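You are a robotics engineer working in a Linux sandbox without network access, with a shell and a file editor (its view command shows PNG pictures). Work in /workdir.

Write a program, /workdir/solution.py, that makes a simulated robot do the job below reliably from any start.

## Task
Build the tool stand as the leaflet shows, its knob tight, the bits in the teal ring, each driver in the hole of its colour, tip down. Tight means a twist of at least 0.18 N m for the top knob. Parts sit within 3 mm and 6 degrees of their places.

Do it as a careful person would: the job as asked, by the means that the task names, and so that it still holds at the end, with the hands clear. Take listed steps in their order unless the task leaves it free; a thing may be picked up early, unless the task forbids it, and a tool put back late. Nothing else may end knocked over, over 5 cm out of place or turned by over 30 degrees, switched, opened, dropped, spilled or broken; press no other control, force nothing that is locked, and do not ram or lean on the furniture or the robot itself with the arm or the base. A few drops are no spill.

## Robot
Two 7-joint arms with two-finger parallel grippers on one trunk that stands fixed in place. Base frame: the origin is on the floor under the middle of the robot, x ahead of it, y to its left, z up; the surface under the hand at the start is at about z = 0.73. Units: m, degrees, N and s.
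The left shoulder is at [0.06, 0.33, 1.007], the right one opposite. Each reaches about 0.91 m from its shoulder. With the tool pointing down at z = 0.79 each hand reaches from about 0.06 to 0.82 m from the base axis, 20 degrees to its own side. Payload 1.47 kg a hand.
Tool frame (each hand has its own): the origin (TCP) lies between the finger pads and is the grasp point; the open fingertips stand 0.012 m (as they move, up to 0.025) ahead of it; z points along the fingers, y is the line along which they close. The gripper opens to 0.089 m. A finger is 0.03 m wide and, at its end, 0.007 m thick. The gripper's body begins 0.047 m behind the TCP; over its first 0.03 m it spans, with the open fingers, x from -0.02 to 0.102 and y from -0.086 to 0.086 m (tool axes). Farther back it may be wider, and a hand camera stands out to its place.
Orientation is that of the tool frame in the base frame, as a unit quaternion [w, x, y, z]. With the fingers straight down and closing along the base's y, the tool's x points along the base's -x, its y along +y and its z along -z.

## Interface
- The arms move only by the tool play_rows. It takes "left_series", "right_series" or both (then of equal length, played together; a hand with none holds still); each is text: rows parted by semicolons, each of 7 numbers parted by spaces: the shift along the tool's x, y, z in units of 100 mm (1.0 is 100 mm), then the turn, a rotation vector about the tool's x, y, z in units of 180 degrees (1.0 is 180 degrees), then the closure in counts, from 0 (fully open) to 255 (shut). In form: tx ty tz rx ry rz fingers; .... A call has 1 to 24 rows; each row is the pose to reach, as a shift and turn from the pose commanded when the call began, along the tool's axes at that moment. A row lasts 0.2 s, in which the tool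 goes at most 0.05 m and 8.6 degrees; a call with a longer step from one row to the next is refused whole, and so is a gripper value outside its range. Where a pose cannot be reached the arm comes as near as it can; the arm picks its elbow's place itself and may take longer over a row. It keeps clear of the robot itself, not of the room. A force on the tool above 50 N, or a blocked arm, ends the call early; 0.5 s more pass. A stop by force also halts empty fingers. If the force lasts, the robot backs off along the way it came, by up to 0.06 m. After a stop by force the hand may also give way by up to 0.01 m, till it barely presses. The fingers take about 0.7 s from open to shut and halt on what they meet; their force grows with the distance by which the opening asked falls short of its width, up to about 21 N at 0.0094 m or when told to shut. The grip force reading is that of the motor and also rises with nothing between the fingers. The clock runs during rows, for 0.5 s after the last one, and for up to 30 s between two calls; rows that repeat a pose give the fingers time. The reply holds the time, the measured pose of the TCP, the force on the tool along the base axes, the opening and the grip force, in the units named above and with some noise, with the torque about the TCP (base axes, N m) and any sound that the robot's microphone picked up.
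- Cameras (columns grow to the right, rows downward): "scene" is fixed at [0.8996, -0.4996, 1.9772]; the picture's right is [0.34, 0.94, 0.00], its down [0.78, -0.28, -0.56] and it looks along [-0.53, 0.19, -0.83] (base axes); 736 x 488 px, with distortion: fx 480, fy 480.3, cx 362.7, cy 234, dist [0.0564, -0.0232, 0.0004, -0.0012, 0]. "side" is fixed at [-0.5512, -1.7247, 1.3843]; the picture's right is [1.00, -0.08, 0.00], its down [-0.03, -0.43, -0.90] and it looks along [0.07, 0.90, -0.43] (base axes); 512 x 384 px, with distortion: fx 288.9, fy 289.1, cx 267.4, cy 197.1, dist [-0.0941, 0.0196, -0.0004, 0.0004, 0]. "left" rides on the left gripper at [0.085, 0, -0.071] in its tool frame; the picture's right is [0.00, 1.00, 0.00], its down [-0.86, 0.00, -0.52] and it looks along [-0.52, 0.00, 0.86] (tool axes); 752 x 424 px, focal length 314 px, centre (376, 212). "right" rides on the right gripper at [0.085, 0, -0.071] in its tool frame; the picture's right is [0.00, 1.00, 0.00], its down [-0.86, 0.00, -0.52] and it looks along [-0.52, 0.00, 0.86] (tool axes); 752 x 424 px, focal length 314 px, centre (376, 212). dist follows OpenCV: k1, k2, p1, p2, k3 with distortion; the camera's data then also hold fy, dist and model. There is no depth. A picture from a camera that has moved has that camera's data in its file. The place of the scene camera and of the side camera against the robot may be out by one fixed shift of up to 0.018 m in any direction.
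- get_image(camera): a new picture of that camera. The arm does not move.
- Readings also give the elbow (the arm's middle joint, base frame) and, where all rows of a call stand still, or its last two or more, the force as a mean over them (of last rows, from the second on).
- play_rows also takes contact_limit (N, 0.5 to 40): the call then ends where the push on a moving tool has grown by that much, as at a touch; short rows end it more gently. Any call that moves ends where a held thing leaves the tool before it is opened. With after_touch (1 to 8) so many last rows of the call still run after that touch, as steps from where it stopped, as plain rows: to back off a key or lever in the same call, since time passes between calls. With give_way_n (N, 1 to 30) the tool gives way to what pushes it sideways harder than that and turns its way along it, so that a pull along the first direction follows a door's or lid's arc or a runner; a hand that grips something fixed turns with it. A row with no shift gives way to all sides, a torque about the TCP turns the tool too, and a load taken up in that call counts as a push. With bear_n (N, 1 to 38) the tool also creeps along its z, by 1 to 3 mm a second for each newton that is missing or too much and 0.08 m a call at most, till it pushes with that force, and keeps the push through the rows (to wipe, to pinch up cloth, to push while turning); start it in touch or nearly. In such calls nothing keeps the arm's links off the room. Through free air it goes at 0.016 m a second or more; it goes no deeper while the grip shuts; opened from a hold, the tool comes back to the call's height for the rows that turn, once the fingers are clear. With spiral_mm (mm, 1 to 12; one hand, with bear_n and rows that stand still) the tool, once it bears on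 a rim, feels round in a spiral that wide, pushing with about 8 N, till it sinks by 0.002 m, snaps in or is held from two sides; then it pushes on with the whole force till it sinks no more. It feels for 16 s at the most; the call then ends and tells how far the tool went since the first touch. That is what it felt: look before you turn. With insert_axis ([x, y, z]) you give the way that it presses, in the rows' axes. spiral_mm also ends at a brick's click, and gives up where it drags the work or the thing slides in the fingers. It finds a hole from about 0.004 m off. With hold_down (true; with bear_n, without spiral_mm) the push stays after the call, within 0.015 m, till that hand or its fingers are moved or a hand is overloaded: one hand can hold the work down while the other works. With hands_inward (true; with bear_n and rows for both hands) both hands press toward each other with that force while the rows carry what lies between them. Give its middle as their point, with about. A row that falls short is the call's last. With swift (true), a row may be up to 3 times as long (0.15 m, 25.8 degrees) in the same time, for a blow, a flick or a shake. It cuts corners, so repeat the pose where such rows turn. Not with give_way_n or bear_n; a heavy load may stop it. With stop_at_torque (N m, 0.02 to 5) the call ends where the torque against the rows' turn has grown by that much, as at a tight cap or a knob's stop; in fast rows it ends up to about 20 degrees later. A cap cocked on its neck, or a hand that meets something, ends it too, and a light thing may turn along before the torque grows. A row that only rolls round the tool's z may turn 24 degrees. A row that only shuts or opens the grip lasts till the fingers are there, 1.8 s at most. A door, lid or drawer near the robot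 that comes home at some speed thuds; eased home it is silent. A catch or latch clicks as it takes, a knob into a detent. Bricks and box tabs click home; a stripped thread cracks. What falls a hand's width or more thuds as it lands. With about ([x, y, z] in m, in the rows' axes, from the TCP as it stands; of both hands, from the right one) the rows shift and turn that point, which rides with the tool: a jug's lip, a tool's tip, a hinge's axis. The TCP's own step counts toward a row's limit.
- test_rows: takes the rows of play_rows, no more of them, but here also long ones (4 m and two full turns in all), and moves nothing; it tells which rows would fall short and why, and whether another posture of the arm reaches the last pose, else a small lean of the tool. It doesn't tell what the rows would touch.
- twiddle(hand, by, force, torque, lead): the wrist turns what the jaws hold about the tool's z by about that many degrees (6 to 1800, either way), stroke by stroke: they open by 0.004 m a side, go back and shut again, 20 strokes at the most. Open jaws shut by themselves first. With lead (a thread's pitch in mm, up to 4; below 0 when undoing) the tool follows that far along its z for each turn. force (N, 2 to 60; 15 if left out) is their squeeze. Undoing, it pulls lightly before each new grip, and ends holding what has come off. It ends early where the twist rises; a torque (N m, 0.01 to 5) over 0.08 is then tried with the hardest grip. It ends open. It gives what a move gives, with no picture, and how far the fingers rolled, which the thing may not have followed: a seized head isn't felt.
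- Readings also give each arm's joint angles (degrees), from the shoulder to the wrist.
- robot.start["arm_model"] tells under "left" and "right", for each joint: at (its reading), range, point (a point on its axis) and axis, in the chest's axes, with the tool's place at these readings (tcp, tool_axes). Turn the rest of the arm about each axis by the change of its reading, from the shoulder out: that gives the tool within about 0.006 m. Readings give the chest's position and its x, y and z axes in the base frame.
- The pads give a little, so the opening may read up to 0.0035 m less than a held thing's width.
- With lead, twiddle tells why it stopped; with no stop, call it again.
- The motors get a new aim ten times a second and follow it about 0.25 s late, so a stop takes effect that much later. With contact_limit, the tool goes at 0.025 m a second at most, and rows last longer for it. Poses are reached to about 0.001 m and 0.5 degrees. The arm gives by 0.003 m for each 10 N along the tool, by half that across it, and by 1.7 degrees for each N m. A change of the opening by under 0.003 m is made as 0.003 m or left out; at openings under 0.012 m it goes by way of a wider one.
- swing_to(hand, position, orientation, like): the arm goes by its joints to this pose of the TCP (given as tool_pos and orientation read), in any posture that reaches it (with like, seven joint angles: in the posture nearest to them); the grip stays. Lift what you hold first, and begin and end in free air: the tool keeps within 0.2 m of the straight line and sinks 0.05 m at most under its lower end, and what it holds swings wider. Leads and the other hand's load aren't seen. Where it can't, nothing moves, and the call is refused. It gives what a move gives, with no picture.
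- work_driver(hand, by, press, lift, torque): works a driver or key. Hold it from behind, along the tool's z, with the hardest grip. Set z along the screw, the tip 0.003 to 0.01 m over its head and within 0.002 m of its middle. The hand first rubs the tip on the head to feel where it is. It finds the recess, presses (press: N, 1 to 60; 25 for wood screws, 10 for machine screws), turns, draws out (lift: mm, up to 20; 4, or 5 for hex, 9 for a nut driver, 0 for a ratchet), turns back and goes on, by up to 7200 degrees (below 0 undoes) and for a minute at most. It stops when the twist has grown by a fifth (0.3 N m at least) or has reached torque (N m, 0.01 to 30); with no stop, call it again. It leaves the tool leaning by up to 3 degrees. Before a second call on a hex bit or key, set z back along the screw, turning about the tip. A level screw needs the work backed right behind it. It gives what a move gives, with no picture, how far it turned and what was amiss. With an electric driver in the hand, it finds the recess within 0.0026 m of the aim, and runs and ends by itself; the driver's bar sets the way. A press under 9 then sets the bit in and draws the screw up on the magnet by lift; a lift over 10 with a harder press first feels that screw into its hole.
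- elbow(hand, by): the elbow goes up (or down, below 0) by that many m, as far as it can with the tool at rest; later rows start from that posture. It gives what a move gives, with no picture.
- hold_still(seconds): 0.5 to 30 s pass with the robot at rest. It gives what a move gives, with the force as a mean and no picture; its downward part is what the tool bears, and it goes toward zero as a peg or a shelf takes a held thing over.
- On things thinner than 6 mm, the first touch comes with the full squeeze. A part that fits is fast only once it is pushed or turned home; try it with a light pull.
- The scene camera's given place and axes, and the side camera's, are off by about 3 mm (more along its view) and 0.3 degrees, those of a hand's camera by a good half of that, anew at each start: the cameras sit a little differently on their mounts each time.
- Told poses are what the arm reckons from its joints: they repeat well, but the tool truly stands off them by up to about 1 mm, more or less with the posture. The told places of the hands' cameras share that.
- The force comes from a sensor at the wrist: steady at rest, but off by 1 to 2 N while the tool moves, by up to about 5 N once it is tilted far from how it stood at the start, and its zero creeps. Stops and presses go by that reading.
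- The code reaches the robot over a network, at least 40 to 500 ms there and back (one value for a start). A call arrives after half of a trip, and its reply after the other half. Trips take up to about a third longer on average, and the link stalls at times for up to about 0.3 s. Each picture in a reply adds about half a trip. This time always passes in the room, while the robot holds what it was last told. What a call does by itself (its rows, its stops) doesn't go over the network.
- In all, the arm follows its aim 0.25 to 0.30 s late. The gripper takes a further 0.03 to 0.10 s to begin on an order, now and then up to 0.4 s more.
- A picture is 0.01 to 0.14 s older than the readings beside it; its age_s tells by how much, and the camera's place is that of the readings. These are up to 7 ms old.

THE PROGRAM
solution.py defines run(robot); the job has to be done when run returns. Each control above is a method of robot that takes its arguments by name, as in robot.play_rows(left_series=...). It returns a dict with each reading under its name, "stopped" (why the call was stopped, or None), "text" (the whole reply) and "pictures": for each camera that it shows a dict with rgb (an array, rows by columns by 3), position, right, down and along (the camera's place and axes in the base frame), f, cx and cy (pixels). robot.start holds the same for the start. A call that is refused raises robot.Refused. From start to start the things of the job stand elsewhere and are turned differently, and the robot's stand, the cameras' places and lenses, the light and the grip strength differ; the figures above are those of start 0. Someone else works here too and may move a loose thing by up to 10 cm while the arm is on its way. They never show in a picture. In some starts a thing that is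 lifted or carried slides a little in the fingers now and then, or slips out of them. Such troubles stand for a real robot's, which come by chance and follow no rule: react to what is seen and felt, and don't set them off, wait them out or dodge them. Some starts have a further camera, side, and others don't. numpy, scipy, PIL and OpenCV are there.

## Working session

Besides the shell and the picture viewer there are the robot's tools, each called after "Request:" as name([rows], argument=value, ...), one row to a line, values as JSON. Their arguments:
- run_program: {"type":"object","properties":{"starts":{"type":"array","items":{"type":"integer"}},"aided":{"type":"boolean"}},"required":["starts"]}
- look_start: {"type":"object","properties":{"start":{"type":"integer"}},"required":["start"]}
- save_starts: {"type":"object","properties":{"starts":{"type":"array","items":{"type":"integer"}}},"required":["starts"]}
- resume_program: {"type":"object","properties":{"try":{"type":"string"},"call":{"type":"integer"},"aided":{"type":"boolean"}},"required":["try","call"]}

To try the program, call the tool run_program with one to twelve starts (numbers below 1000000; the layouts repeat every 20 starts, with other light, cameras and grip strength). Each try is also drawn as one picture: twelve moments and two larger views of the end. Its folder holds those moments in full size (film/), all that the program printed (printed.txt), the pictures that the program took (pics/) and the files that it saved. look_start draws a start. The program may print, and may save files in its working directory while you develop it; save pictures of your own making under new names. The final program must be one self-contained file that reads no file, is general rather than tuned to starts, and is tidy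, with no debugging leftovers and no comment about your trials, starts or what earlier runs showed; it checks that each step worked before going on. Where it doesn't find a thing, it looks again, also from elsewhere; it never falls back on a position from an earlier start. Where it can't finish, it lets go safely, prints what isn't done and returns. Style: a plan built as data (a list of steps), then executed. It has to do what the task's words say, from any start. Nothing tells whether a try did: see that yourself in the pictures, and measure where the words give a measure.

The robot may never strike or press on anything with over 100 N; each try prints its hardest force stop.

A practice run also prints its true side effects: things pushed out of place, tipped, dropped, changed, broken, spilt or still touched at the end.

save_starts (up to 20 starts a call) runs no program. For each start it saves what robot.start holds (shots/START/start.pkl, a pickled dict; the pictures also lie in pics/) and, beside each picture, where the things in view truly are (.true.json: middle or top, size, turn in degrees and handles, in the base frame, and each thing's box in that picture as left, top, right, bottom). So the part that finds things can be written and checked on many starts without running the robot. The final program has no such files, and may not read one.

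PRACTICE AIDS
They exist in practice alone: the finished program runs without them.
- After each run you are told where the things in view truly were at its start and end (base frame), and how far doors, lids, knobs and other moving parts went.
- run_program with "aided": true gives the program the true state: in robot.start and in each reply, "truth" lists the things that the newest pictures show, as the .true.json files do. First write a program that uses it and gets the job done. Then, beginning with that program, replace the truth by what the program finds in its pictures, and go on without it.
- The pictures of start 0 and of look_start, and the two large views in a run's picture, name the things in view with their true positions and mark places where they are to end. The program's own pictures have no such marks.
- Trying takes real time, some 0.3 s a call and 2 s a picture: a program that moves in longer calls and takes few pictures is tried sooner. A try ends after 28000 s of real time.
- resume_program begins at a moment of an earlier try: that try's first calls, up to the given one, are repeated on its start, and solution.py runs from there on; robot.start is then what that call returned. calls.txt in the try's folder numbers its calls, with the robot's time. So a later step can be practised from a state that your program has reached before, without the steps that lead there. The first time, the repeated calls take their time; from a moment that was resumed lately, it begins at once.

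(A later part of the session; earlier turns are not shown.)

```bash
cd /workdir && cat src/a_geometry.py src/b_parts.py
```

```text
import itertools
from dataclasses import dataclass, field
from functools import cached_property, lru_cache, partial

import cv2
import numpy as np
from scipy.optimize import linear_sum_assignment
from scipy.spatial.transform import Rotation

MM = 0.001
X, Y, Z = np.eye(3)
TABLE = 0.73


# ---------------------------------------------------------------- frames

def shift(x=0.0, y=0.0, z=0.0):
    frame = np.eye(4)
    frame[:3, 3] = x, y, z
    return frame


def turn(axis, degrees):
    frame = np.eye(4)
    frame[:3, :3] = cv2.Rodrigues(np.asarray(axis, float) * np.radians(degrees))[0]
    return frame


def inverse(frame):
    return cv2.invert(frame)[1]


def carry(frame, points):
    return np.asarray(points, float) @ frame[:3, :3].T + frame[:3, 3]


def nudged(frame, step):
    """The frame after a shift and a rotation vector (radians), both along its own axes."""
    change = shift(*step[:3])
    change[:3, :3] = cv2.Rodrigues(step[3:])[0]
    return frame @ change


def step_between(a, b):
    """The nudge that takes frame a to frame b."""
    change = inverse(a) @ b
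    return np.concatenate([change[:3, 3], cv2.Rodrigues(change[:3, :3])[0][:, 0]])


def yaw_of(frame):
    return np.degrees(np.arctan2(frame[1, 0] - frame[0, 1], frame[0, 0] + frame[1, 1]))


def lean_of(frame):
    return np.degrees(np.arccos(np.clip(frame[2, 2], -1, 1)))


def wrapped(degrees, period=360):
    return (degrees + period / 2) % period - period / 2


def raised(pose, by):
    return shift(z=by) @ pose


def distance_between(a, b):
    return np.linalg.norm((a - b)[:3, 3])


def polar(radius, degrees):
    return radius * np.stack([np.cos(np.radians(degrees)), np.sin(np.radians(degrees))], -1)


def grid(middle, xs, ys, spacing):
    """Places on the table, within these ranges round a middle."""
    x, y = np.meshgrid(np.arange(*xs, spacing) + middle[0], np.arange(*ys, spacing) + middle[1])
    return np.c_[x.ravel(), y.ravel(), np.full(x.size, TABLE)]


def unit(vectors):
    return vectors / (np.linalg.norm(vectors, axis=-1, keepdims=True) + 1e-12)


# ---------------------------------------------------------------- shapes

class Shape:
    """Convex solids, and the edges that a camera sees of them. Lengths are given in mm.

    An edge's sign is +1 where it is known to be darker on the inside, else 0.
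    """

    def __init__(self):
        self.solids, self.corners, self.rods, self.marks = [], [], [], []
        self.edges, self.spots = np.zeros((0, 8)), np.zeros((0, 3))
        self.turning = False

    def _add(self, points, tangents, sign):
        rows = np.c_[points * MM, unit(tangents), np.tile([sign, self.turning], (len(points), 1))]
        self.edges = np.r_[self.edges, rows]
        return self

    def begin_turning(self):
        """The edges added from here on tell how a round thing is turned."""
        self.turning = True
        return self

    def patch(self, radius, z, at=(0, 0)):
        """Spots that have the thing's own colour."""
        self.spots = np.r_[self.spots, np.c_[polar(radius, np.arange(0, 360, 30)) + at, np.full(12, z)] * MM]
        return self

    def line(self, a, b, sign=0, spacing=2.5):
        a, b = np.array(a, float), np.array(b, float)
        count = int(np.clip(np.linalg.norm(b - a) / spacing, 3, 30))
        points = a + np.outer((np.arange(count) + 1) / (count + 1), b - a)
        return self._add(points, np.tile(b - a, (count, 1)), sign)

    def loop(self, outline, z, sign=0, spacing=2.5):
        for a, b in zip(outline, np.roll(outline, -1, 0)):
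            self.line((*a, z), (*b, z), sign, spacing)
        return self

    def circle(self, radius, z, at=(0, 0), sign=0):
        count = min(12 + 12 * int(radius / 6.8), 72)
        angles = np.arange(count) * 360 / count
        return self._add(np.c_[polar(radius, angles) + at, np.full(count, z)],
                         np.c_[polar(1, angles + 90), np.zeros(count)], sign)

    def mark(self, radius, z, at):
        """A round hole, screw or ring of paint in an otherwise plain face."""
        self.marks.append(np.array([*at, z, radius]) * MM)
        return self

    def block(self, outline, bottom, top):
        """A solid prism without edges; its outline runs anticlockwise."""
        outline = np.array(outline, float)
        sides = unit(np.roll(outline, -1, 0) - outline)
        normals = np.c_[sides[:, 1], -sides[:, 0], np.zeros(len(sides))]
        offsets = np.r_[np.sum(normals[:, :2] * outline, 1), top, -bottom] * MM
        self.solids.append((np.r_[normals, [Z, -Z]], offsets))
        self.corners.append(np.array([(*corner, z) for corner in outline for z in (bottom, top)]) * MM)
        return self

    def prism(self, outline, bottom, top):
        for corner in outline:
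            self.line((*corner, bottom), (*corner, top))
        return self.block(outline, bottom, top).loop(outline, bottom).loop(outline, top)

    def rod(self, radius, bottom, top, at=(0, 0)):
        """A solid cylinder with its two side contours."""
        self.rods.append(np.array([*at, radius, bottom, top]) * MM)
        return self.block(polar(radius, np.arange(0, 360, 18)) + at, bottom, top)

    def cylinder(self, radius, bottom, top, at=(0, 0)):
        return self.rod(radius, bottom, top, at).circle(radius, bottom, at).circle(radius, top, at)

    @cached_property
    def points(self):
        """Points in and on the solids, for checking that there is room for the shape."""
        points = []
        for corners in self.corners:
            bottom, top, middle = corners[0::2], corners[1::2], corners.mean(0) * (1, 1, 0)
            for share in np.linspace(0, 1, 2 + int((top - bottom)[0, 2] / 0.008)):
                layer = bottom + share * (top - bottom)
                points += [middle + (layer - middle) * (scale, scale, 1) for scale in (1, 0.7, 0.35)]
        return np.concatenate(points)

    def seen_from(self, eye):
        """All edge points for an eye at this place, as rows of point, tangent, sign and turning mark."""
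        rows = [self.edges]
        for x, y, radius, bottom, top in self.rods:
            distance = np.hypot(eye[0] - x, eye[1] - y)
            if distance < 1.5 * radius:
                continue
            toward = np.degrees(np.arctan2(eye[1] - y, eye[0] - x))
            count = int(np.clip((top - bottom) / (1.5 * MM), 1, 30))
            heights = bottom + (top - bottom) * (np.arange(count) + 0.5) / count
            for side in (-1, 1):
                spot = polar(radius, toward + side * np.degrees(np.arccos(radius / distance))) + (x, y)
                rows.append(np.c_[np.tile(spot, (count, 1)), heights, np.tile([0, 0, 1, 0, 0], (count, 1))])
        return np.concatenate(rows)

    @cached_property
    def spheres(self):
        """A middle and a radius round each solid."""
        return np.reshape([(*corners.mean(0), np.linalg.norm(corners - corners.mean(0), axis=1).max())
                           for corners in self.corners], (-1, 4))

    def hides(self, eye, points, skin=0.35 * MM):
        hidden, middles = np.zeros(len(points), bool), self.spheres[:, :3] - eye
        near = np.sum(middles ** 2, 1) - (unit(points - eye) @ middles.T) ** 2 < self.spheres[:, 3] ** 2
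        for k in np.flatnonzero(near.any(0)):
            (normals, offsets), some = self.solids[k], np.flatnonzero(near[:, k] & ~hidden)
            height = normals @ points[some].T - offsets[:, None] + skin
            rate = normals @ (eye - points[some]).T
            crossing = -height / np.where(rate == 0, 1e-12, rate)
            enters = np.where(rate < 0, crossing, 0).max(0)
            hidden[some] = np.maximum(enters, 0) < np.minimum(np.where(rate >= 0, crossing, 1).min(0), 1)
        return hidden


def rectangle(x0, x1, y0, y1):
    return [(x0, y0), (x1, y0), (x1, y1), (x0, y1)]


@dataclass(eq=False)
class Body:
    shape: Shape
    pose: np.ndarray = None

    def hides(self, eye, points):
        local = inverse(self.pose)
        return self.shape.hides(carry(local, eye), carry(local, points))


class Group:
    """Bodies that keep their places in a common frame; it can be fitted like one shape."""

    def __init__(self, bodies, frame):
        self.members = [Body(body.shape, inverse(frame) @ body.pose) for body in bodies]

    def seen_from(self, eye):
        rows = []
        for member in self.members:
            edges = member.shape.seen_from(carry(inverse(member.pose), eye))
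            rows.append(np.c_[carry(member.pose, edges[:, :3]), edges[:, 3:6] @ member.pose[:3, :3].T, edges[:, 6:]])
        return np.concatenate(rows)

    def hides(self, eye, points):
        return np.any([member.hides(eye, points) for member in self.members], 0)


# ---------------------------------------------------------------- the hand

DOWN = turn(Y, 180)
CAMERA_MOUNT = shift(0.0851, 0, -0.0705) @ turn(Y, -31.14) @ turn(Z, 90)
PIXEL_ORIGIN = -0.5
FULL_OPENING = 0.0888


def tool_at(place, heading=0.0, tilt=0.0):
    return shift(*place) @ turn(Z, heading) @ turn(Y, tilt) @ DOWN


def heading_of(tool):
    """How far a tool is turned about the vertical; at 0 its camera is on the robot's side."""
    return np.degrees(np.arctan2(-tool[0, 1], tool[1, 1]))


def slant_of(tool):
    """How far a tool is from pointing straight down."""
    return 180 - lean_of(tool)


def fingertip(opening):
    """How far the fingertips stand ahead of the TCP; they swing on links 55 mm long."""
    return np.sqrt(0.055 ** 2 - (opening / 2 - 0.010) ** 2) - 0.03


def finger_boxes(opening):
    """Pads, ribs and links as x0, x1, y0, y1, z0, z1 in mm along the tool's axes."""
    gap, tip = opening / 2 / MM, fingertip(opening) / MM
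    boxes = [(-15.5, 15.5, gap, gap + 7, tip - 40, tip), (-8, 8, gap, gap + 14, tip - 40, tip - 10.5),
             (-19, 19, gap + 2, gap + 22, tip - 62, tip - 36.5), (-12, 12, gap + 2, 0.71 * gap + 55, tip - 92, tip - 53.5)]
    return boxes + [(x0, x1, -y1, -y0, z0, z1) for x0, x1, y0, y1, z0, z1 in boxes]


def finger_shape(opening):
    """The fingers as they block the view, a little oversize."""
    shape = Shape()
    for x0, x1, y0, y1, z0, z1 in finger_boxes(opening):
        shape.block(rectangle(x0 - 2, x1 + 2, y0 - 1, y1 + 1), z0, z1)
    return shape


def open_finger_outline():
    shape = Shape()
    for side in (-1, 1):
        inner, outer = side * 44.4, side * 51.05
        shape.line((-14.7, inner, -17), (-14.7, inner, 10), spacing=1.5)
        shape.line((-14, inner, 11.15), (14, inner, 11.15), spacing=1.5)
        shape.line((15.9, outer, 1), (15.9, outer, 11), spacing=1)
        shape.line((15.9, side * 46.4, 9.7), (15.9, outer, 9.7), spacing=1)
    return shape


def hand_boxes(opening):
    """The fingers, the gripper's body, the box on its side, the wrist, the camera and its bracket."""
    return finger_boxes(opening) + [(-24, 28, -53, 53, -80, -46), (-56, -30, -17, 17, -117, -78), (-37, 38, -50, 50, -200, -80),
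                                    (73, 103, -15, 15, -97, -60), (103, 111, -15, 15, -88, -68), (36, 85, -7, 7, -125, -85)]


@lru_cache
def hand_points(opening):
    """Points all over the hand, in the tool's frame."""
    points = []
    for box in hand_boxes(opening):
        spacing = 5 if box[5] > 0 else 8 if box[5] > -40 else 11
        axes = [np.linspace(a, b, 1 + int(np.ceil((b - a) / spacing))) for a, b in zip(box[::2], box[1::2])]
        lattice = np.stack(np.meshgrid(*axes), -1).reshape(-1, 3)
        points.append(lattice[np.any((lattice == box[::2]) | (lattice == box[1::2]), 1)])
    return np.concatenate(points) * MM


def distance_from_hand(opening, points):
    """How near these points of the tool's frame come to the hand."""
    boxes = np.array(hand_boxes(opening))[:, None] * MM
    outside = np.maximum(np.maximum(boxes[..., ::2] - points, points - boxes[..., 1::2]), 0)
    return np.linalg.norm(outside, axis=-1).min()


# ---------------------------------------------------------------- the kit (mm)

KEYWAY = [(-6.05, -10.1), (6.05, -6.0), (6.05, 6.0), (-6.05, 10.1)]
POST = [(-5.85, -9.8), (5.85, -5.9), (5.85, 5.9), (-5.85, 9.8)]
BASE_TOP, STUD_TOP = 17.5, 127.5
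DRIVER_HOLES = polar(53, np.arange(0, 360, 45))
BIT_HOLES = polar(31, np.arange(0, 360, 60))
RACK_BITS = [(0, 25 * (k - 2.5)) for k in range(6)]
RACK_DRIVERS = [(x, 36 * (k - 1.5)) for x in (79, 115) for k in range(4)]
RACK_FLOOR, BIT_SEAT, DRIVER_SEAT = 4, 4, -53.6
KNOB_THREAD, KNOB_PITCH, KNOB_TORQUE = 5.9, 1.0, 0.26
LEAFLET_SLOPE = 60


def base_shape():
    shape = Shape().rod(58, 0, 14).circle(58, 0).circle(58, 14.3).circle(55, BASE_TOP).rod(55, 14, BASE_TOP)
    shape.prism(POST, BASE_TOP, 106.7).rod(3.7, 116, STUD_TOP).circle(3.1, STUD_TOP)
    return shape.block(0.75 * np.array(POST), 106.7, 116).patch(35, BASE_TOP)


def rack_shape():
    shape = Shape().prism(rectangle(61, 133, -72, 72), RACK_FLOOR, 52).prism(rectangle(-13, 13, -72, 72), 0, 11.8)
    shape.block(rectangle(-13, 133, -72, 72), 0, RACK_FLOOR)
    for y in (-72, 72):
        shape.line((13, y, RACK_FLOOR), (61, y, RACK_FLOOR))
    for place in RACK_BITS:
        shape.circle(3.3, 11.8, place).mark(3.3, 11.8, place)
    for place in RACK_DRIVERS:
        shape.mark(6, 52, place)
    for y in (-54, 54):
        shape.mark(3, RACK_FLOOR, (37, y))
    return shape.patch(18, RACK_FLOOR, (37, 0))


def leaflet_shape():
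    """The lowest row of the leaflet's pictures; x runs up the sheet."""
    shape = Shape().loop(rectangle(10, 98, -200, 0), 0, spacing=8).loop(rectangle(10, 98, 0, 200), 0, spacing=8)
    for radius in (7.5, 20.5, 34):
        shape.circle(radius, 0, (50, -101))
    return shape.patch(12, 0, (50, -101))


def disc_shape(radius, thickness, height):
    shape = Shape().rod(radius, 0, thickness - 0.5).circle(radius, 0).circle(radius, thickness)
    return shape.cylinder(15.5, thickness, height).patch(0.65 * radius, thickness)


def well_disc_shape():
    shape = disc_shape(64, 8.8, 27.8).begin_turning().loop(KEYWAY, 27.8, sign=1, spacing=1.5)
    for place in DRIVER_HOLES:
        shape.circle(3.0, 8.4, place, sign=1).mark(3.2, 8.8, place)
    return shape


def colour_disc_shape():
    shape = disc_shape(63.5, 6, 21.8).begin_turning().loop(KEYWAY, 21.8, sign=1, spacing=1.5)
    for place in DRIVER_HOLES:
        shape.circle(9.8, 6, place).circle(6.4, 6, place).mark(9.8, 6, place)
    return shape


def bit_ring_shape():
    shape = disc_shape(38.95, 10, 21.8).begin_turning().loop(KEYWAY, 21.8, sign=1, spacing=1.5)
    for place in BIT_HOLES:
        shape.circle(2.35, 9.8, place, sign=1).mark(2.8, 10, place)
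    return shape


def spacer_shape():
    return Shape().cylinder(15.9, 0, 29.8).circle(11.4, 29.8, sign=1).patch(13.7, 29.8)


def knob_shape():
    return Shape().cylinder(15, 0, 2.6).rod(8, 2.6, 9.6).cylinder(12.8, 9.6, 21.6).patch(7, 21.6).patch(11, 12)


def bit_shape():
    return Shape().cylinder(2.15, 0, 18).rod(1.4, 18, 25).rod(1.0, 25, 28)


def driver_shape():
    shape = Shape().rod(1.35, 3, 25).rod(2.6, 26.5, 29).rod(3.6, 30.5, 33).rod(4.4, 37, 111).cylinder(5.9, 111, 122)
    return shape.patch(4.4, 85)


@dataclass(frozen=True)
class Grip:
    """A way to hold a part where it is this wide: the point of its axis at this height lies between the pads, this far
    off their middle and this deep behind their tips; the tool is tilted against the axis and rolled by so many degrees."""
    width: float
    height: float
    tilt: float = 0
    offset: float = 0
    depth: float = 0
    cost: float = 0
    roll: float = 0

    def grasp(self, about):
        """The tool's pose in the part's frame, when it is turned so far about the part's axis."""
        on_axis = tool_at((0, 0, self.height * MM), about, self.tilt) @ turn(Z, self.roll)
        return on_axis @ shift(-self.offset * MM, 0, self.depth * MM - fingertip(self.width * MM))

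    @property
    def gape(self):
        """The opening with which the fingers come to the part."""
        return min((self.width + (8 if self.width < 15 else 18)) * MM, FULL_OPENING)

    @property
    def release(self):
        return min((self.width + 8) * MM, FULL_OPENING)

    def hand(self, opening):
        """Points all over the hand, both shut on the part and at this opening."""
        return np.r_[hand_points(self.width * MM), hand_points(opening)]


def from_above(width, reach, tilts=(0, -15), offsets=(0,)):
    """Grips in which the fingers come down over a part's top, their lowest corner to this height."""
    return [Grip(width, reach + (15.5 + np.sign(tilt) * offset) * abs(np.sin(np.radians(tilt))), tilt, offset,
                 cost=abs(tilt) / 10 + (offset / 9) ** 2) for tilt in tilts for offset in offsets]


def from_aside(width, heights, depths, leans):
    """Grips across a lying rod, square on with the pads' tips or aslant with their lower corner."""
    return [Grip(width, height, side * (90 + lean), -side * np.sign(lean) * (15.5 - depth), depth, abs(lean) / 10 + 4 / depth)
            for height in heights for depth in depths for lean in leans for side in (-1, 1)]


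def aslant(width, height, tilts):
    """Grips in which a stout part can be turned over by a right angle between two touches of the table."""
    return [Grip(width, height, side * tilt, offset, 4, 1) for tilt in tilts for side in (-1, 1) for offset in (-4, 0, 4)]


def by_the_ends(length):
    """Grips with a pad on either end of a short rod."""
    return [Grip(length, length / 2, 90, offset, depth, 6 / depth, 90)
            for offset, depth in ((0, 1.5), (13, 1.5), (-13, 1.5), (14.2, 1.1), (-14.2, 1.1))]


@dataclass(frozen=True, eq=False)
class Kind:
    """A kind of part. Its frame has the origin in the middle of its foot and z along its axis.

    It is put in place with one of its grips, the tool at most slant degrees off its axis; odd grips only pick it up.
    leans are the angles at which it stays on a table. A rod is found by the stout stretch of its axis.
    """
    shape: Shape
    colour: tuple
    height: float
    radius: float
    grips: list = ()
    odd_grips: list = ()
    leans: tuple = (0, 180)
    keyed: bool = False
    slant: float = 35
    stout: tuple = None
    shoulders: tuple = None

    @property
    def is_rod(self):
        return self.stout is not None


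ANY_WAY = (0, 90, -90, 180)
BASE = Kind(base_shape(), (0.1, 0.12, -0.85), STUD_TOP, 58)
RACK = Kind(rack_shape(), (0.09, 0.15, -0.7), 52, 100)
LEAFLET = Kind(leaflet_shape(), (-0.65, 0.26, -0.3), 0, 200)
WELL_DISC = Kind(well_disc_shape(), (0.09, 0.13, -0.8), 28, 64, from_above(32, 11, [-27]), from_above(32, 11), keyed=True)
COLOUR_DISC = Kind(colour_disc_shape(), (0.1, 0.11, 0.14), 22, 64, from_above(32, 8.5), keyed=True)
BIT_RING = Kind(bit_ring_shape(), (-0.65, 0.26, 0.0), 22, 39, from_above(32, 12),
                [Grip(77.5, 8, 180), Grip(77.5, 4, 160, 0, 2), Grip(77.5, 4, -160, 0, 2)], keyed=True)
SPACER = Kind(spacer_shape(), (0.1, 0.06, 0.4), 30, 16, from_above(32, 16), aslant(32, 22, (30, 40, 50, 60)), ANY_WAY)
KNOB = Kind(knob_shape(), (0.4, -1.0, -0.1), 22, 15, from_above(26, 6.5, [0]),
            aslant(26, 18, (30, 38, 52, 60)) + aslant(30, 3, (120, 130, 140, 150)), ANY_WAY, slant=8)
BIT = Kind(bit_shape(), None, 28, 2.3, from_above(4.5, 11, [0], (-5, 5, -9, 9, -13, 13)),
           from_aside(4.5, (-8, 9, 26), (1.5, 3), [0]) + from_aside(4.5, (4, 14), (1.1, 2.5), (-45, -25, 25, 45))
           + from_above(4.5, 3, (0, -20, 20), (-13, 13)) + by_the_ends(28), (90, -90, 0), stout=(0, 25), shoulders=(0, 18, 28))
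DRIVER = Kind(driver_shape(), None, 122, 5.2, from_above(11.5, 101.5, (0, -15, 15, -30)),
              from_aside(9, (54, 66, 78, 92), (3.5, 7), [0]) + from_aside(9, (46, 60, 74, 88), (2.5, 6), (-40, -20, 20, 40))
              + from_aside(11.5, [120], (3.5, 7), [0]) + from_aside(11.5, [116], (2.5, 6), (-40, -20, 20, 40))
              + from_above(11.5, 101.5, (30, -45, 45)), (90, -90), stout=(30, 111), shoulders=(36, 111, 122))

PALETTE = {"red": (1.3, 0.1, -1.3), "orange": (0.75, -0.8, -0.5), "yellow": (0.25, -1.3, -0.1),
           "green": (-0.85, -0.55, -0.2), "blue": (-0.42, 0.77, -0.8), "purple": (0.68, 0.9, -1.2),
           "white": (0.08, 0.07, 0.1), "black": (0.1, 0.05, -1.2)}
```

```bash
cd /workdir && cat src/c_vision.py src/d_rods.py
```

```text
# ---------------------------------------------------------------- pictures

class View:
    """A hand's camera at a pose of the tool, with the fingers that block its view."""

    def __init__(self, tool, shot, mount, opening):
        self.tool, self.camera, self.opening = tool, tool @ mount, opening
        self.eye = self.camera[:3, 3]
        self.focal, self.centre = shot["f"], np.array([shot["cx"], shot["cy"]]) + PIXEL_ORIGIN
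        self.size = np.array(np.shape(shot["rgb"])[1::-1])
        self.blockers = [Body(finger_shape(opening), tool)]

    def project(self, points):
        right, down, ahead = self.camera[:3, :3].T @ (np.reshape(points, (-1, 3)).T - self.eye[:, None])
        scale = self.focal / np.maximum(ahead, 1e-3)
        return np.stack([right * scale + self.centre[0], down * scale + self.centre[1]], -1).reshape(*points.shape[:-1], 2)

    def inside(self, pixels, border=3):
        within = (pixels > border) & (pixels < self.size - 1 - border)
        return within[..., 0] & within[..., 1]

    def cells(self, points):
        """The rows and columns of the pixels that are nearest to these points."""
        pixels = self.project(points)
        return tuple(np.clip(pixels[..., k] + 0.5, 0, self.size[k] - 1).astype(int) for k in (1, 0))

    def shows(self, points, others=()):
        clear = self.inside(self.project(points))
        for body in [*self.blockers, *others]:
            if clear.any():
                clear[clear] = ~body.hides(self.eye, points[clear])
        return clear

    @cached_property
    def rays(self):
        pixels = np.dstack(np.indices(self.size[::-1])[::-1])
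        return np.insert((pixels - self.centre) / self.focal, 2, 1, -1) @ self.camera[:3, :3].T

    def depth_of(self, bodies):
        """How far ahead each pixel meets one of these bodies, or else the table."""
        depth = (TABLE - self.eye[2]) / np.minimum(self.rays[..., 2], -0.02)
        for body in bodies:
            local = inverse(body.pose)
            for (normals, offsets), corners in zip(body.shape.solids, body.shape.corners):
                pixels = np.clip(self.project(carry(body.pose, corners)), 0, self.size).astype(int)
                box = tuple(slice(low, high + 1) for low, high in zip(pixels.min(0)[::-1], pixels.max(0)[::-1]))
                rate = self.rays[box] @ (normals @ local[:3, :3]).T
                crossing = (offsets - normals @ carry(local, self.eye)) / np.where(rate == 0, 1e-12, rate)
                enters = np.where(rate < 0, crossing, 0).max(-1)
                hit = (0 < enters) & (enters < np.where(rate >= 0, crossing, np.inf).min(-1)) & (enters < depth[box])
                depth[box][hit] = enters[hit]
        return depth


class Picture(View):
    def __init__(self, shot, mount, opening):
        told = shift(*shot["position"])
        told[:3, :3] = Rotation.from_matrix(np.c_[shot["right"], shot["down"], shot["along"]]).as_matrix()
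        super().__init__(told @ inverse(CAMERA_MOUNT), shot, mount, opening)
        self.rgb = cv2.GaussianBlur(np.asarray(shot["rgb"], np.float32), (0, 0), 0.7)
        self.grain = max(0.4, float(np.median(np.linalg.norm(np.gradient(self.rgb[::4], axis=1), axis=-1))))
        self.white = np.log(np.median(self.rgb, (0, 1)) + 4)

    def balance(self, middle):
        """Takes the work mat round this place as the reference for all colours."""
        spots = grid(middle, (-0.2, 0.1), (-0.27, 0.27), 0.01)
        spots = spots[self.shows(spots)]
        if len(spots) > 50:
            self.white = np.median(np.log(self.sample(self.rgb, self.project(spots)) + 4), 0)
        return self

    def relative(self, rgb):
        """Red and blue against green, and brightness, all as logarithms and relative to the mat."""
        red, green, blue = np.moveaxis(np.log(rgb + 4) - self.white, -1, 0)
        return np.stack([red - green, blue - green, green], -1)

    def colours(self, points):
        return self.relative(self.sample(self.rgb, self.project(points)))

    @cached_property
    def evidence(self):
        """For each of eight directions, how surely an edge across it runs by each pixel."""
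        smooth = cv2.GaussianBlur(self.rgb, (0, 0), 0.7)
        down, right = np.gradient(smooth, axis=(0, 1))
        layers = []
        for cos, sin in polar(1, np.arange(8) * 22.5).astype(np.float32):
            step = np.linalg.norm(cos * right + sin * down, axis=-1) - np.linalg.norm(cos * down - sin * right, axis=-1)
            step = np.maximum(step - 0.5 * self.grain, 0)
            layers.append(cv2.dilate(step / (step + 2 + self.grain), np.ones((3, 3))))
        hidden = np.ones(self.rgb.shape[:2], np.uint8)
        hidden[1:-1, 1:-1] = 0
        for box in finger_boxes(self.opening):
            corners = carry(self.tool, np.array(list(itertools.product(box[:2], box[2:4], box[4:]))) * MM)
            cv2.fillConvexPoly(hidden, cv2.convexHull(self.project(corners).astype(np.int32)), 1)
        return np.where(cv2.dilate(hidden, np.ones((5, 5))) > 0, np.float32(0.15), layers)

    def rate(self, shape, pose, shifts, turning=True):
        """How well the shape's edges are met at this pose, after each of some small shifts."""
        eye = carry(inverse(pose), self.eye)
        edges = shape.seen_from(eye)
        edges = edges[(edges[:, 7] <= turning) & ~shape.hides(eye, edges[:, :3])]
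        edges = edges[::1 + len(edges) // 160]
        across = self.trace(edges, pose)[1]
        layer = np.round(np.arctan2(across[:, 1], across[:, 0]) / (np.pi / 8)).astype(int) % 8
        row, column = self.cells(carry(pose, edges[:, :3]) + shifts[:, None])
        return self.evidence[layer, row, column].mean(1)

    def sample(self, image, pixels):
        table = pixels.astype(np.float32).reshape(-1, pixels.shape[-2], 2)
        values = cv2.remap(image, table, None, cv2.INTER_LINEAR, borderMode=cv2.BORDER_REPLICATE)
        return values.reshape(*pixels.shape[:-1], -1)

    def edges_of(self, shape, pose, others=()):
        """The shape's edge points that this picture would show."""
        eye = carry(inverse(pose), self.eye)
        edges = shape.seen_from(eye)
        edges = edges[~shape.hides(eye, edges[:, :3])]
        return edges[self.shows(carry(pose, edges[:, :3]), others)]

    def trace(self, edges, pose):
        """Where edge points fall in the picture, and the directions across them."""
        pixels = self.project(carry(pose, edges[:, :3]))
        along = unit(self.project(carry(pose, edges[:, :3] + 0.2 * MM * edges[:, 3:6])) - pixels)
        return pixels, np.stack([-along[:, 1], along[:, 0]], -1)

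    def nearest_steps(self, pixels, across, signs, reach):
        """How far across each edge point the likeliest step in tone lies, and how much to trust it."""
        offsets = np.arange(-np.ceil(2.5 * reach) - 1, np.ceil(2.5 * reach) + 1.1, 0.5)
        line = pixels[:, None] + offsets[:, None] * across[:, None]
        along = np.stack([across[:, 1], -across[:, 0]], -1)[:, None]
        profile = sum(self.sample(self.rgb, line + k * along) for k in (-1, 0, 1)) / 3
        slope = profile[:, 2:] - profile[:, :-2]
        strength = np.linalg.norm(slope, axis=-1) * (signs[:, None] * slope.sum(-1) >= 0)
        before, at, after = strength[:, :-2], strength[:, 1:-1], strength[:, 2:]
        peaks = (at >= before) & (at > after) & (at > 2 * self.grain)
        places = offsets[2:-2] + 0.25 * (before - after) / np.minimum(before - 2 * at + after, -1e-6) * peaks
        merit = peaks * np.sqrt(at) * np.exp(-0.5 * (places / reach) ** 2)
        best = np.arange(len(pixels)), merit.argmax(1)
        return places[best], (merit[best] > 0) * np.clip(at[best] / (8 * self.grain), 0, 1)


@dataclass
class Fit:
    pose: np.ndarray
    support: float = 0.0
    points: int = 0


def fit(shape, guess, pictures, doubt, others=(), reaches=(4, 2.5, 1.5, 1, 1), turning=True):
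    """Moves a shape until its edges lie on those of the pictures; several pictures may disagree by a pixel or two.

    doubt holds how far the guess may be off along (mm) and about (degrees) the shape's own axes.
    """
    play = np.full(2 * len(pictures), 1.2 if len(pictures) > 1 else 0.001)
    prior = np.diag(1 / np.r_[np.array(doubt[:3]) * MM, np.radians(doubt[3:]), play] ** 2)
    pose, slips, support, count = guess, np.zeros((len(pictures), 2)), 0.0, 0
    for reach in reaches:
        rates, misses, trust = [], [], []
        for picture, slip, own in zip(pictures, slips, np.eye(len(pictures))):
            edges = picture.edges_of(shape, pose, others)
            edges = edges[edges[:, 7] <= turning]
            if len(edges) == 0:
                continue
            pixels, across = picture.trace(edges, pose)
            miss, weight = picture.nearest_steps(pixels + slip, across, edges[:, 6], reach)
            moved = [picture.project(carry(nudged(pose, step), edges[:, :3])) for step in 1e-5 * np.eye(6)]
            rates.append(np.c_[np.sum((np.array(moved) - pixels) * across, -1).T / 1e-5, np.kron(own, across)])
            misses.append(miss)
            trust.append(weight)
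        if not rates:
            return Fit(pose)
        rates, misses, trust = map(np.concatenate, (rates, misses, trust))
        step, drift = np.zeros(len(prior)), np.r_[step_between(guess, pose), slips.ravel()]
        for _ in range(4):
            weights = trust / (1 + ((misses - rates @ step) / (0.7 * reach)) ** 2) ** 2
            step = np.linalg.solve(rates.T * weights @ rates + prior, rates.T * weights @ misses - prior @ drift)
        pose, slips = nudged(pose, step[:6]), slips + step[6:].reshape(-1, 2)
        support, count = np.mean((np.abs(misses - rates @ step) < 0.9) * np.minimum(2 * trust, 1)), len(misses)
    return Fit(pose, float(support), count)


def fit_about(frame, bodies, pictures, doubt, others=()):
    """Fits bodies as one, with the doubt along this frame's axes, and from farther off if they are not met at once.

    The result's pose is the change that takes them to where they are seen.
    """
    group = Group(bodies, frame)

    def better(best, start):
        found = fit(group, start, pictures, doubt, others)
        return found if found.support > best.support + 0.08 else best

    best, centre = fit(group, frame, pictures, doubt, others), frame
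    for _ in range(2):
        if best.support < 0.65:
            for axis, sign in itertools.product(np.flatnonzero(np.array(doubt) > 1), (-2, 2)):
                best = better(best, nudged(centre, np.eye(6)[axis] * sign * doubt[axis] * (MM if axis < 3 else np.pi / 180)))
            best = better(best, best.pose)
            centre = best.pose
    log("  fit", [getattr(b, "name", "") for b in bodies][:1], (step_between(frame, best.pose) * SC).round(1), round(best.support, 2), best.points)
    return Fit(best.pose @ inverse(frame), best.support, best.points)


def measure_mount(shots):
    """The camera's true place on the hand, from where the open fingers show in these pictures."""
    outline, found = open_finger_outline(), []
    for shot in shots:
        picture = Picture(shot, CAMERA_MOUNT, FULL_OPENING)
        picture.blockers = []
        starts = [picture.tool @ shift(0, side, 0) @ shift(*ahead * CAMERA_MOUNT[:3, 2])
                  for side in (-1.5 * MM, 1.5 * MM) for ahead in (-4 * MM, 0, 4 * MM)]
        best = max((fit(outline, start, [picture], (5, 5, 5, 0.01, 0.01, 0.01), reaches=(6, 4, 2, 1, 1))
                    for start in starts), key=lambda result: result.support)
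        if best.support > 0.8:
            found.append(step_between(best.pose, picture.tool))
    return nudged(np.eye(4), np.median(found, 0)) @ CAMERA_MOUNT if found else CAMERA_MOUNT


def colour_match(colours, wanted):
    """1 for the wanted colour, toward 0 for others; glare and shade are allowed for."""
    wanted = np.array(wanted)
    leeway = np.r_[0.15 + 0.7 * np.abs(wanted[:2]), 0.6 + 0.4 * np.abs(wanted[:2]).max()]
    return np.exp(-0.5 * np.sum(((colours - wanted) / leeway) ** 2, -1))


def tint(kind, spots, picture):
    """How well the twelve best of these spots have a kind's colour; a polished face may glare."""
    return np.median(np.sort(colour_match(picture.colours(spots), kind.colour))[..., -12:], -1)


def settle(kind, rests, places, ground):
    """For each place, in which of these rests a thing lies lowest on the ground, and where it then is."""
    heights, pending = np.full((len(rests), len(places)), np.inf), np.arange(len(places))
    for rest, found in zip(rests, heights):
        points = carry(rest, kind.shape.points)
        points = points[np.argsort(points[:, 2])][::1 + len(points) // 130]
        found[pending] = (ground(places[pending, None] + points) - points[:, 2]).max(1)
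        if rest is rests[0]:
            pending = np.flatnonzero(found + points[0, 2] > TABLE + MM)
    return heights.argmin(0), np.c_[places[:, :2], heights.min(0)]


def search(kind, rests, choices, places, picture):
    """The merits and poses of the likeliest things that lie at these places, each in the rest chosen for it."""
    spots, match, found = np.array([carry(rest, kind.shape.spots) for rest in rests]), np.zeros(len(places)), []
    seen = np.flatnonzero(picture.inside(picture.project(places + spots[choices, 0])))
    for some in np.array_split(seen, 1 + len(seen) // 8000) if len(seen) else []:
        match[some] = tint(kind, spots[choices[some]] + places[some, None], picture)
    likely = np.flatnonzero(match > 0.15)
    tiles = np.floor(places[likely, :2] / 0.06) @ (1, 100) + 10000 * choices[likely]
    for tile in np.unique(tiles):
        members = likely[tiles == tile]
        middle, rest = places[members].mean(0), rests[choices[members[0]]]
        merit = picture.rate(kind.shape, shift(*middle) @ rest, places[members] - middle, turning=False)
        merit *= 0.5 + 0.5 * match[members]
        found.append((merit.max(), shift(*places[members[merit.argmax()]]) @ rest))
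    return sorted(found, key=lambda entry: -entry[0])


def best_turn(shape, pose, pictures, others):
    """The turn about its own axis at which the marks of a keyed thing are met best."""
    turns, marks = [turn(Z, degrees) for degrees in np.arange(0, 360, 2.5)], shape.edges[shape.edges[:, 7] > 0]
    edges = np.concatenate([np.c_[carry(way, marks[:, :3]), carry(way, marks[:, 3:6]), marks[:, 6:]] for way in turns])
    met, seen = np.zeros((2, len(edges)))
    for picture in pictures:
        shown = np.flatnonzero(picture.shows(carry(pose, edges[:, :3]), others))
        for some in np.array_split(shown, 1 + len(shown) // 8000) if len(shown) else []:
            miss, weight = picture.nearest_steps(*picture.trace(edges[some], pose), edges[some, 6], 1.5)
            met[some] += weight * np.exp(-0.5 * (miss / 1.5) ** 2)
        seen[shown] += 1
    met, seen = np.reshape([met, seen], (2, len(turns), -1)).sum(2)
    return pose @ turns[np.argmax(met / (seen + 1))]


def name_colours(colours):
    """Gives each of eight colours its own name from the palette."""
    distances = np.linalg.norm((np.array(colours)[:, None] - list(PALETTE.values())) * (1, 1, 0.4), axis=-1)
    return [list(PALETTE)[k] for k in linear_sum_assignment(distances ** 2)[1]]


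# ---------------------------------------------------------------- finding a fallen bit or driver

class Changes:
    """Where a picture differs from an earlier one from the same place, but for the things known to have moved."""

    def __init__(self, picture, earlier, bodies, moved, part):
        self.picture, self.depth = picture, picture.depth_of(bodies)
        behind = np.minimum(self.depth + 2 * MM, picture.depth_of([]))
        covered = np.pad(np.uint8(picture.depth_of(moved + picture.blockers) < behind)[2:-2, 2:-2], 2, constant_values=1)
        self.telling = cv2.dilate(covered, np.ones((5, 5))) == 0
        odd = self.difference(earlier, 2 * part.kind.radius * MM * picture.focal / 0.2)
        self.strength = np.clip(odd / (2 * np.percentile(odd, 80) + 0.03) - 0.3, 0, 1) * self.telling
        if part.colour is not None:
            self.strength *= np.sqrt(colour_match(picture.relative(picture.rgb), PALETTE[part.colour]))

    def difference(self, earlier, width):
        """The change in tone at each pixel, without slight shifts and without changes of light over wide areas."""
        picture = self.picture
        places = earlier.project(picture.eye + picture.rays * self.depth[..., None])
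        greys = [np.uint8(rgb.mean(-1)) for rgb in (picture.rgb, picture.sample(earlier.rgb, places))]
        flow = cv2.DISOpticalFlow_create(cv2.DISOPTICAL_FLOW_PRESET_MEDIUM).calc(*greys, None)
        changes = []
        for slip in (0, np.clip(flow, -4, 4)):
            now, before = np.log(picture.rgb + 20), np.log(picture.sample(earlier.rgb, places + slip) + 20)
            ratio = np.uint8(np.clip(128.5 + 128 * (now - before), 0, 255))
            now -= cv2.medianBlur(ratio, 2 * int(2.5 * width) + 1) / 128 - 1
            near = np.ones((3, 3))
            changes.append(np.abs(now - np.clip(now, cv2.erode(before, near), cv2.dilate(before, near))).max(-1))
        return np.minimum(*changes)

    def read(self, points):
        """How much has changed at these points, and whether the picture can tell."""
        cells, ahead = self.picture.cells(points), (points - self.picture.eye) @ self.picture.camera[:3, 2]
        tells = (ahead < self.depth[cells] + 2 * MM) & self.telling[cells]
        return self.strength[cells] * tells, tells

    def merit(self, kind, middles, axes):
        """High where all along a rod's stout part has changed, but not on both sides of it or beyond its ends."""
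        middles, half = middles[:, None], np.ptp(kind.stout) / 2 * MM * axes[:, None]
        across = np.cross(axes[:, None], unit(middles - self.picture.eye))
        line, aside = middles + np.linspace(-0.95, 0.95, 8)[:, None] * half, kind.radius * MM * unit(across)
        (one, tells), (other, _) = (self.read(line + side * aside) for side in (-0.45, 0.45))
        flanks = np.minimum(*(self.read(line[:, 1::2] + side * aside)[0] for side in (-2.5, 2.5)))
        beyond = self.read(middles + np.c_[[-1.35, 1.35]] * half)[0]
        size = np.linalg.norm(across[:, 0], axis=-1) + 0.15
        return size * (((one + other) / 2 - 0.35 * tells).mean(1) - 0.7 * flanks.mean(1) - 0.1 * beyond.mean(1))

    def suspects(self, height):
        """Points along the rays through the changes, from the surface behind them up to this height."""
        found = np.flatnonzero(self.strength > 0.5)
        found = found[::1 + len(found) // 8000]
        depths = self.depth.ravel()[found, None] - np.arange(2 * MM, height, 3 * MM)
        return (self.picture.eye + self.picture.rays.reshape(-1, 1, 3)[found] * depths[..., None]).reshape(-1, 3)


def search_rod(kind, views, ground, allowed):
    """The merit, middle and axis of the likeliest rod that rests on the ground and shows in these views."""
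    def merit(middles, axes):
        along = (np.linspace(0, kind.height, 7) - np.mean(kind.stout)) * MM
        points = middles[:, None] + np.r_[along, -along][:, None] * axes[:, None]
        afloat = np.maximum((points[..., 2] - ground(points)).min(1) - (kind.radius + 2) * MM, 0)
        return sum(view.merit(kind, middles, axes) for view in views) - afloat / 0.01 - 9 * ~allowed(middles)

    points = np.concatenate([view.suspects(0.7 * kind.height * MM + 0.01) for view in views])
    points = points[allowed(points)]
    agreement = sum(strength - 0.35 * tells for strength, tells in (view.read(points) for view in views))
    points = points[np.argsort(-agreement)[:20000]]
    points = points[np.sort(np.unique(np.round(points / (1.2 * kind.radius * MM)), axis=0, return_index=True)[1])][:600]
    rises = np.linspace(0, 1, 100) ** 1.5
    axes = np.c_[polar(np.sqrt(1 - rises[:, None] ** 2), 137.5 * np.arange(100)), rises]
    middles, axes = np.repeat(points, len(axes), 0), np.tile(axes, (len(points), 1))
    merits, found = merit(middles, axes), [(0.0, None, None)]
    length, chance = np.ptp(kind.stout) * MM, np.random.default_rng(0)
    while len(found) < 12 and np.any(merits > 0):
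        middle, axis = middles[merits.argmax()], axes[merits.argmax()]
        merits[(np.linalg.norm(middles - middle, axis=1) < length / 2) & (np.abs(axes @ axis) > 0.7)] = 0
        for scale in (1, 0.6, 0.35, 0.2):
            noise = scale * np.r_[np.zeros((1, 7)), chance.normal(size=(300, 7))]
            tried = (middle + 0.6 * kind.radius * MM * noise[:, :3] + 0.15 * length * noise[:, 3:4] * axis,
                     unit(axis + 0.12 * noise[:, 4:]))
            rated = merit(*tried)
            middle, axis = (values[rated.argmax()] for values in tried)
        found.append((rated.max(), middle, axis))
    return max(found, key=lambda entry: entry[0])


def pose_along(point, axis, height):
    """The pose of a rod with this axis that has this height (mm) at the point; its y axis lies level."""
    pose = shift(*point) @ turn(Z, np.degrees(np.arctan2(axis[1], axis[0])))
    return pose @ turn(Y, np.degrees(np.arccos(np.clip(axis[2], -1, 1)))) @ shift(z=-height * MM)


class Outlines:
    """Tells how well a rod's outline shows in a picture. Edges are summed along the rod, since steel is faint."""

    def __init__(self, picture, kind, others):
        self.picture, self.kind = picture, kind
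        depth = cv2.erode(np.float32(picture.depth_of(others + picture.blockers)), np.ones((5, 5)))
        self.layers = np.dstack([np.log(picture.rgb + 20), depth])

    def scores(self, axis, middles):
        """The merits of rods with this axis at these middles, and how much they count; the picture may be out by 1 mm."""
        picture, centre = self.picture, middles.mean(0)
        across = np.cross(axis, unit(centre - picture.eye))
        weight, across = np.linalg.norm(across), unit(across)
        sights, normal = middles - picture.eye, np.cross(axis, across)
        places = picture.eye + sights * ((centre - picture.eye) @ normal / (sights @ normal))[:, None] - centre
        pitch = np.array([self.kind.height / 40 * MM, 0.8 * np.linalg.norm(centre - picture.eye) / picture.focal])
        places = places @ np.c_[axis, across] / pitch
        reach = np.minimum(np.abs(places).max(0) + (28, 8 + self.kind.radius * 2 * MM / pitch[1]), 90).astype(int)
        lengths, widths = (np.arange(-count, count + 1) * step for count, step in zip(reach, pitch))
        points = centre + lengths[:, None, None] * axis + widths[:, None] * across
        pixels = picture.project(points)
        patch = picture.sample(self.layers, pixels)
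        ahead = (points - picture.eye) @ picture.camera[:3, 2]
        clear = np.float32(picture.inside(pixels) & (ahead < patch[..., 3] + 0.008))
        merit = self.match(patch[..., :3], clear, pitch)
        for sigma in np.array([1.0, 0.8]) * MM / pitch:
            steps = np.arange(-int(2.5 * sigma) - 1, int(2.5 * sigma) + 2)
            merit = np.max([np.roll(merit, step, 0) - 0.02 * (step / sigma) ** 2 for step in steps], 0).T
        layers = np.dstack([merit, cv2.blur(clear, (9, 41))])
        return weight * picture.sample(layers, (places + reach)[None, :, ::-1])[0].T

    def match(self, tones, clear, pitch):
        """For each place of a patch that runs along the rod: edges where its outline is, and none just outside."""
        def at(layer, height, side):
            offset = np.array([side, height - kind.height / 2]) * MM / pitch[::-1]
            return cv2.warpAffine(layer, np.c_[np.eye(2), -offset], layer.shape[::-1])

        kind, (along, across) = self.kind, np.gradient(tones, axis=(0, 1)) * clear[..., None]
        across = cv2.blur(across, (1, 9))
        sides = np.linalg.norm(across, axis=-1) - 0.8 * np.linalg.norm(cv2.GaussianBlur(across, (15, 1), 0), axis=-1)
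        sides = np.maximum(sides, 0) / (np.abs(sides) + 0.004) - 0.15 * cv2.blur(clear, (1, 9))
        merit, count = 0, 0
        for height, side in itertools.product(np.array([-0.15, 0.1, 0.25, 0.4, 0.53, 0.75, 0.88, 1.15]) * kind.height, (-1, 1)):
            radii = [radius / MM for _, _, radius, bottom, top in kind.shape.rods if bottom <= height * MM <= top]
            if radii:
                outside = max(radii[0] + 3.5 * pitch[1] / MM, kind.radius)
                merit, count = merit + at(sides, height, side * radii[0]), count + 1
            else:
                outside = kind.radius * (1 if height < 0 else 0.5)
            merit = merit - 0.5 * at(sides, height, side * outside)
        steps = cv2.blur(np.linalg.norm(along, axis=-1), (int(1.6 * kind.radius * MM / pitch[1]) | 1, 1))
        steps /= steps + 0.02
        shoulders, plain = (np.mean([at(steps, height, 0) for height in heights], 0)
                            for heights in (kind.shoulders, np.linspace(*kind.shoulders[:2], 7)[1:-1]))
        return merit / count + 0.7 * (shoulders - plain)


def axes_round(axis, spread, step):
    """Directions within this many degrees of an axis."""
    frame, steps = pose_along(np.zeros(3), axis, 0), np.arange(-spread, spread + 0.1, step)
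    return [(frame @ turn(X, a) @ turn(Y, b))[:3, 2] for a in steps for b in steps if np.hypot(a, b) <= spread]


def level_round(point, reach):
    return grid(point, (-reach, reach), (-reach, reach), 0.4 * MM) + (point[2] - TABLE) * Z


def best_rod(outlines, trials, others):
    """The best rod among these trials, each an axis and the middles to try it at, that is none of the other rods."""
    kind, best = outlines[0].kind, Fit(np.eye(4), -np.inf)
    taken = np.reshape([other.middle for other in others if other.kind is kind], (-1, 3))
    for axis, middles in trials:
        merits, weights = sum(outline.scores(axis, middles) for outline in outlines)
        apart = np.linalg.norm(np.cross(middles[:, None] - taken, Z), axis=-1).min(1, initial=1)
        merits = merits / (0.3 + weights) - (axis[2] ** 2 > 0.7) * (apart < 2.5 * kind.radius * MM)
        if merits.max() > best.support:
            best = Fit(pose_along(middles[merits.argmax()], axis, kind.height / 2), merits.max())
    return best


def in_hole(kind, hole):
    """The trials for a rod that stands in a hole; a bit has room to lean."""
    return [(axis, hole[None, :3, 3] + kind.height / 2 * MM * axis) for axis in axes_round(Z, 18 * (kind is BIT), 6)]


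def fit_rod(kind, middle, axis, pictures, others, floor, holes):
    """The rod near this line: leaning any way, but rather in one of these holes, or flat or upright on the floor.

    A bit that stands shows less than one that lies, and its shadow looks much like one that lies.
    """
    outlines, half = [Outlines(picture, kind, others) for picture in pictures], kind.height / 2 * MM
    across, along = np.arange(-7, 7.1, 1.4) * MM, np.arange(-half / 2, half / 2, 1.4 * MM)
    box = carry(pose_along(np.zeros(3), axis, 0), np.stack(np.meshgrid(across, across, along), -1).reshape(-1, 3))
    ways = [(0.3 if kind is BIT else 0.03, in_hole(kind, hole)) for hole in holes
            if np.linalg.norm(hole[:3, 3] + half * Z - middle) < 0.025]
    for way in (axis, -axis):
        centre = middle + (half - np.mean(kind.stout) * MM) * way
        ways.append((0, [(tried, centre + box) for tried in axes_round(way, *((18, 6) if kind is BIT else (6, 1.5)))]))
        if kind is BIT and abs(axis[2]) < 0.5 and middle[2] < floor + 0.008:
            places = level_round(np.r_[centre[:2], floor + 2.1 * MM], 7 * MM)
            ways.append((0.08, [(carry(turn(Z, degrees), unit(way * (1, 1, 0))), places) for degrees in range(-24, 25, 3)]))
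    if kind is BIT:
        ways.append((0.25, [(Z, level_round(np.r_[middle[:2], floor + half], 20 * MM))]))
    results = [(best_rod(outlines, trials, others), bonus) for bonus, trials in ways]
    log("   rods", *[f"\n      {bonus} {(carry(found.pose, (0, 0, half)) / MM).round(1)} {found.pose[:3, 2]} {found.support:.2f}" for found, bonus in results])
    return max(results, key=lambda result: result[0].support + result[1] * (result[0].support > 0.25))[0]
```

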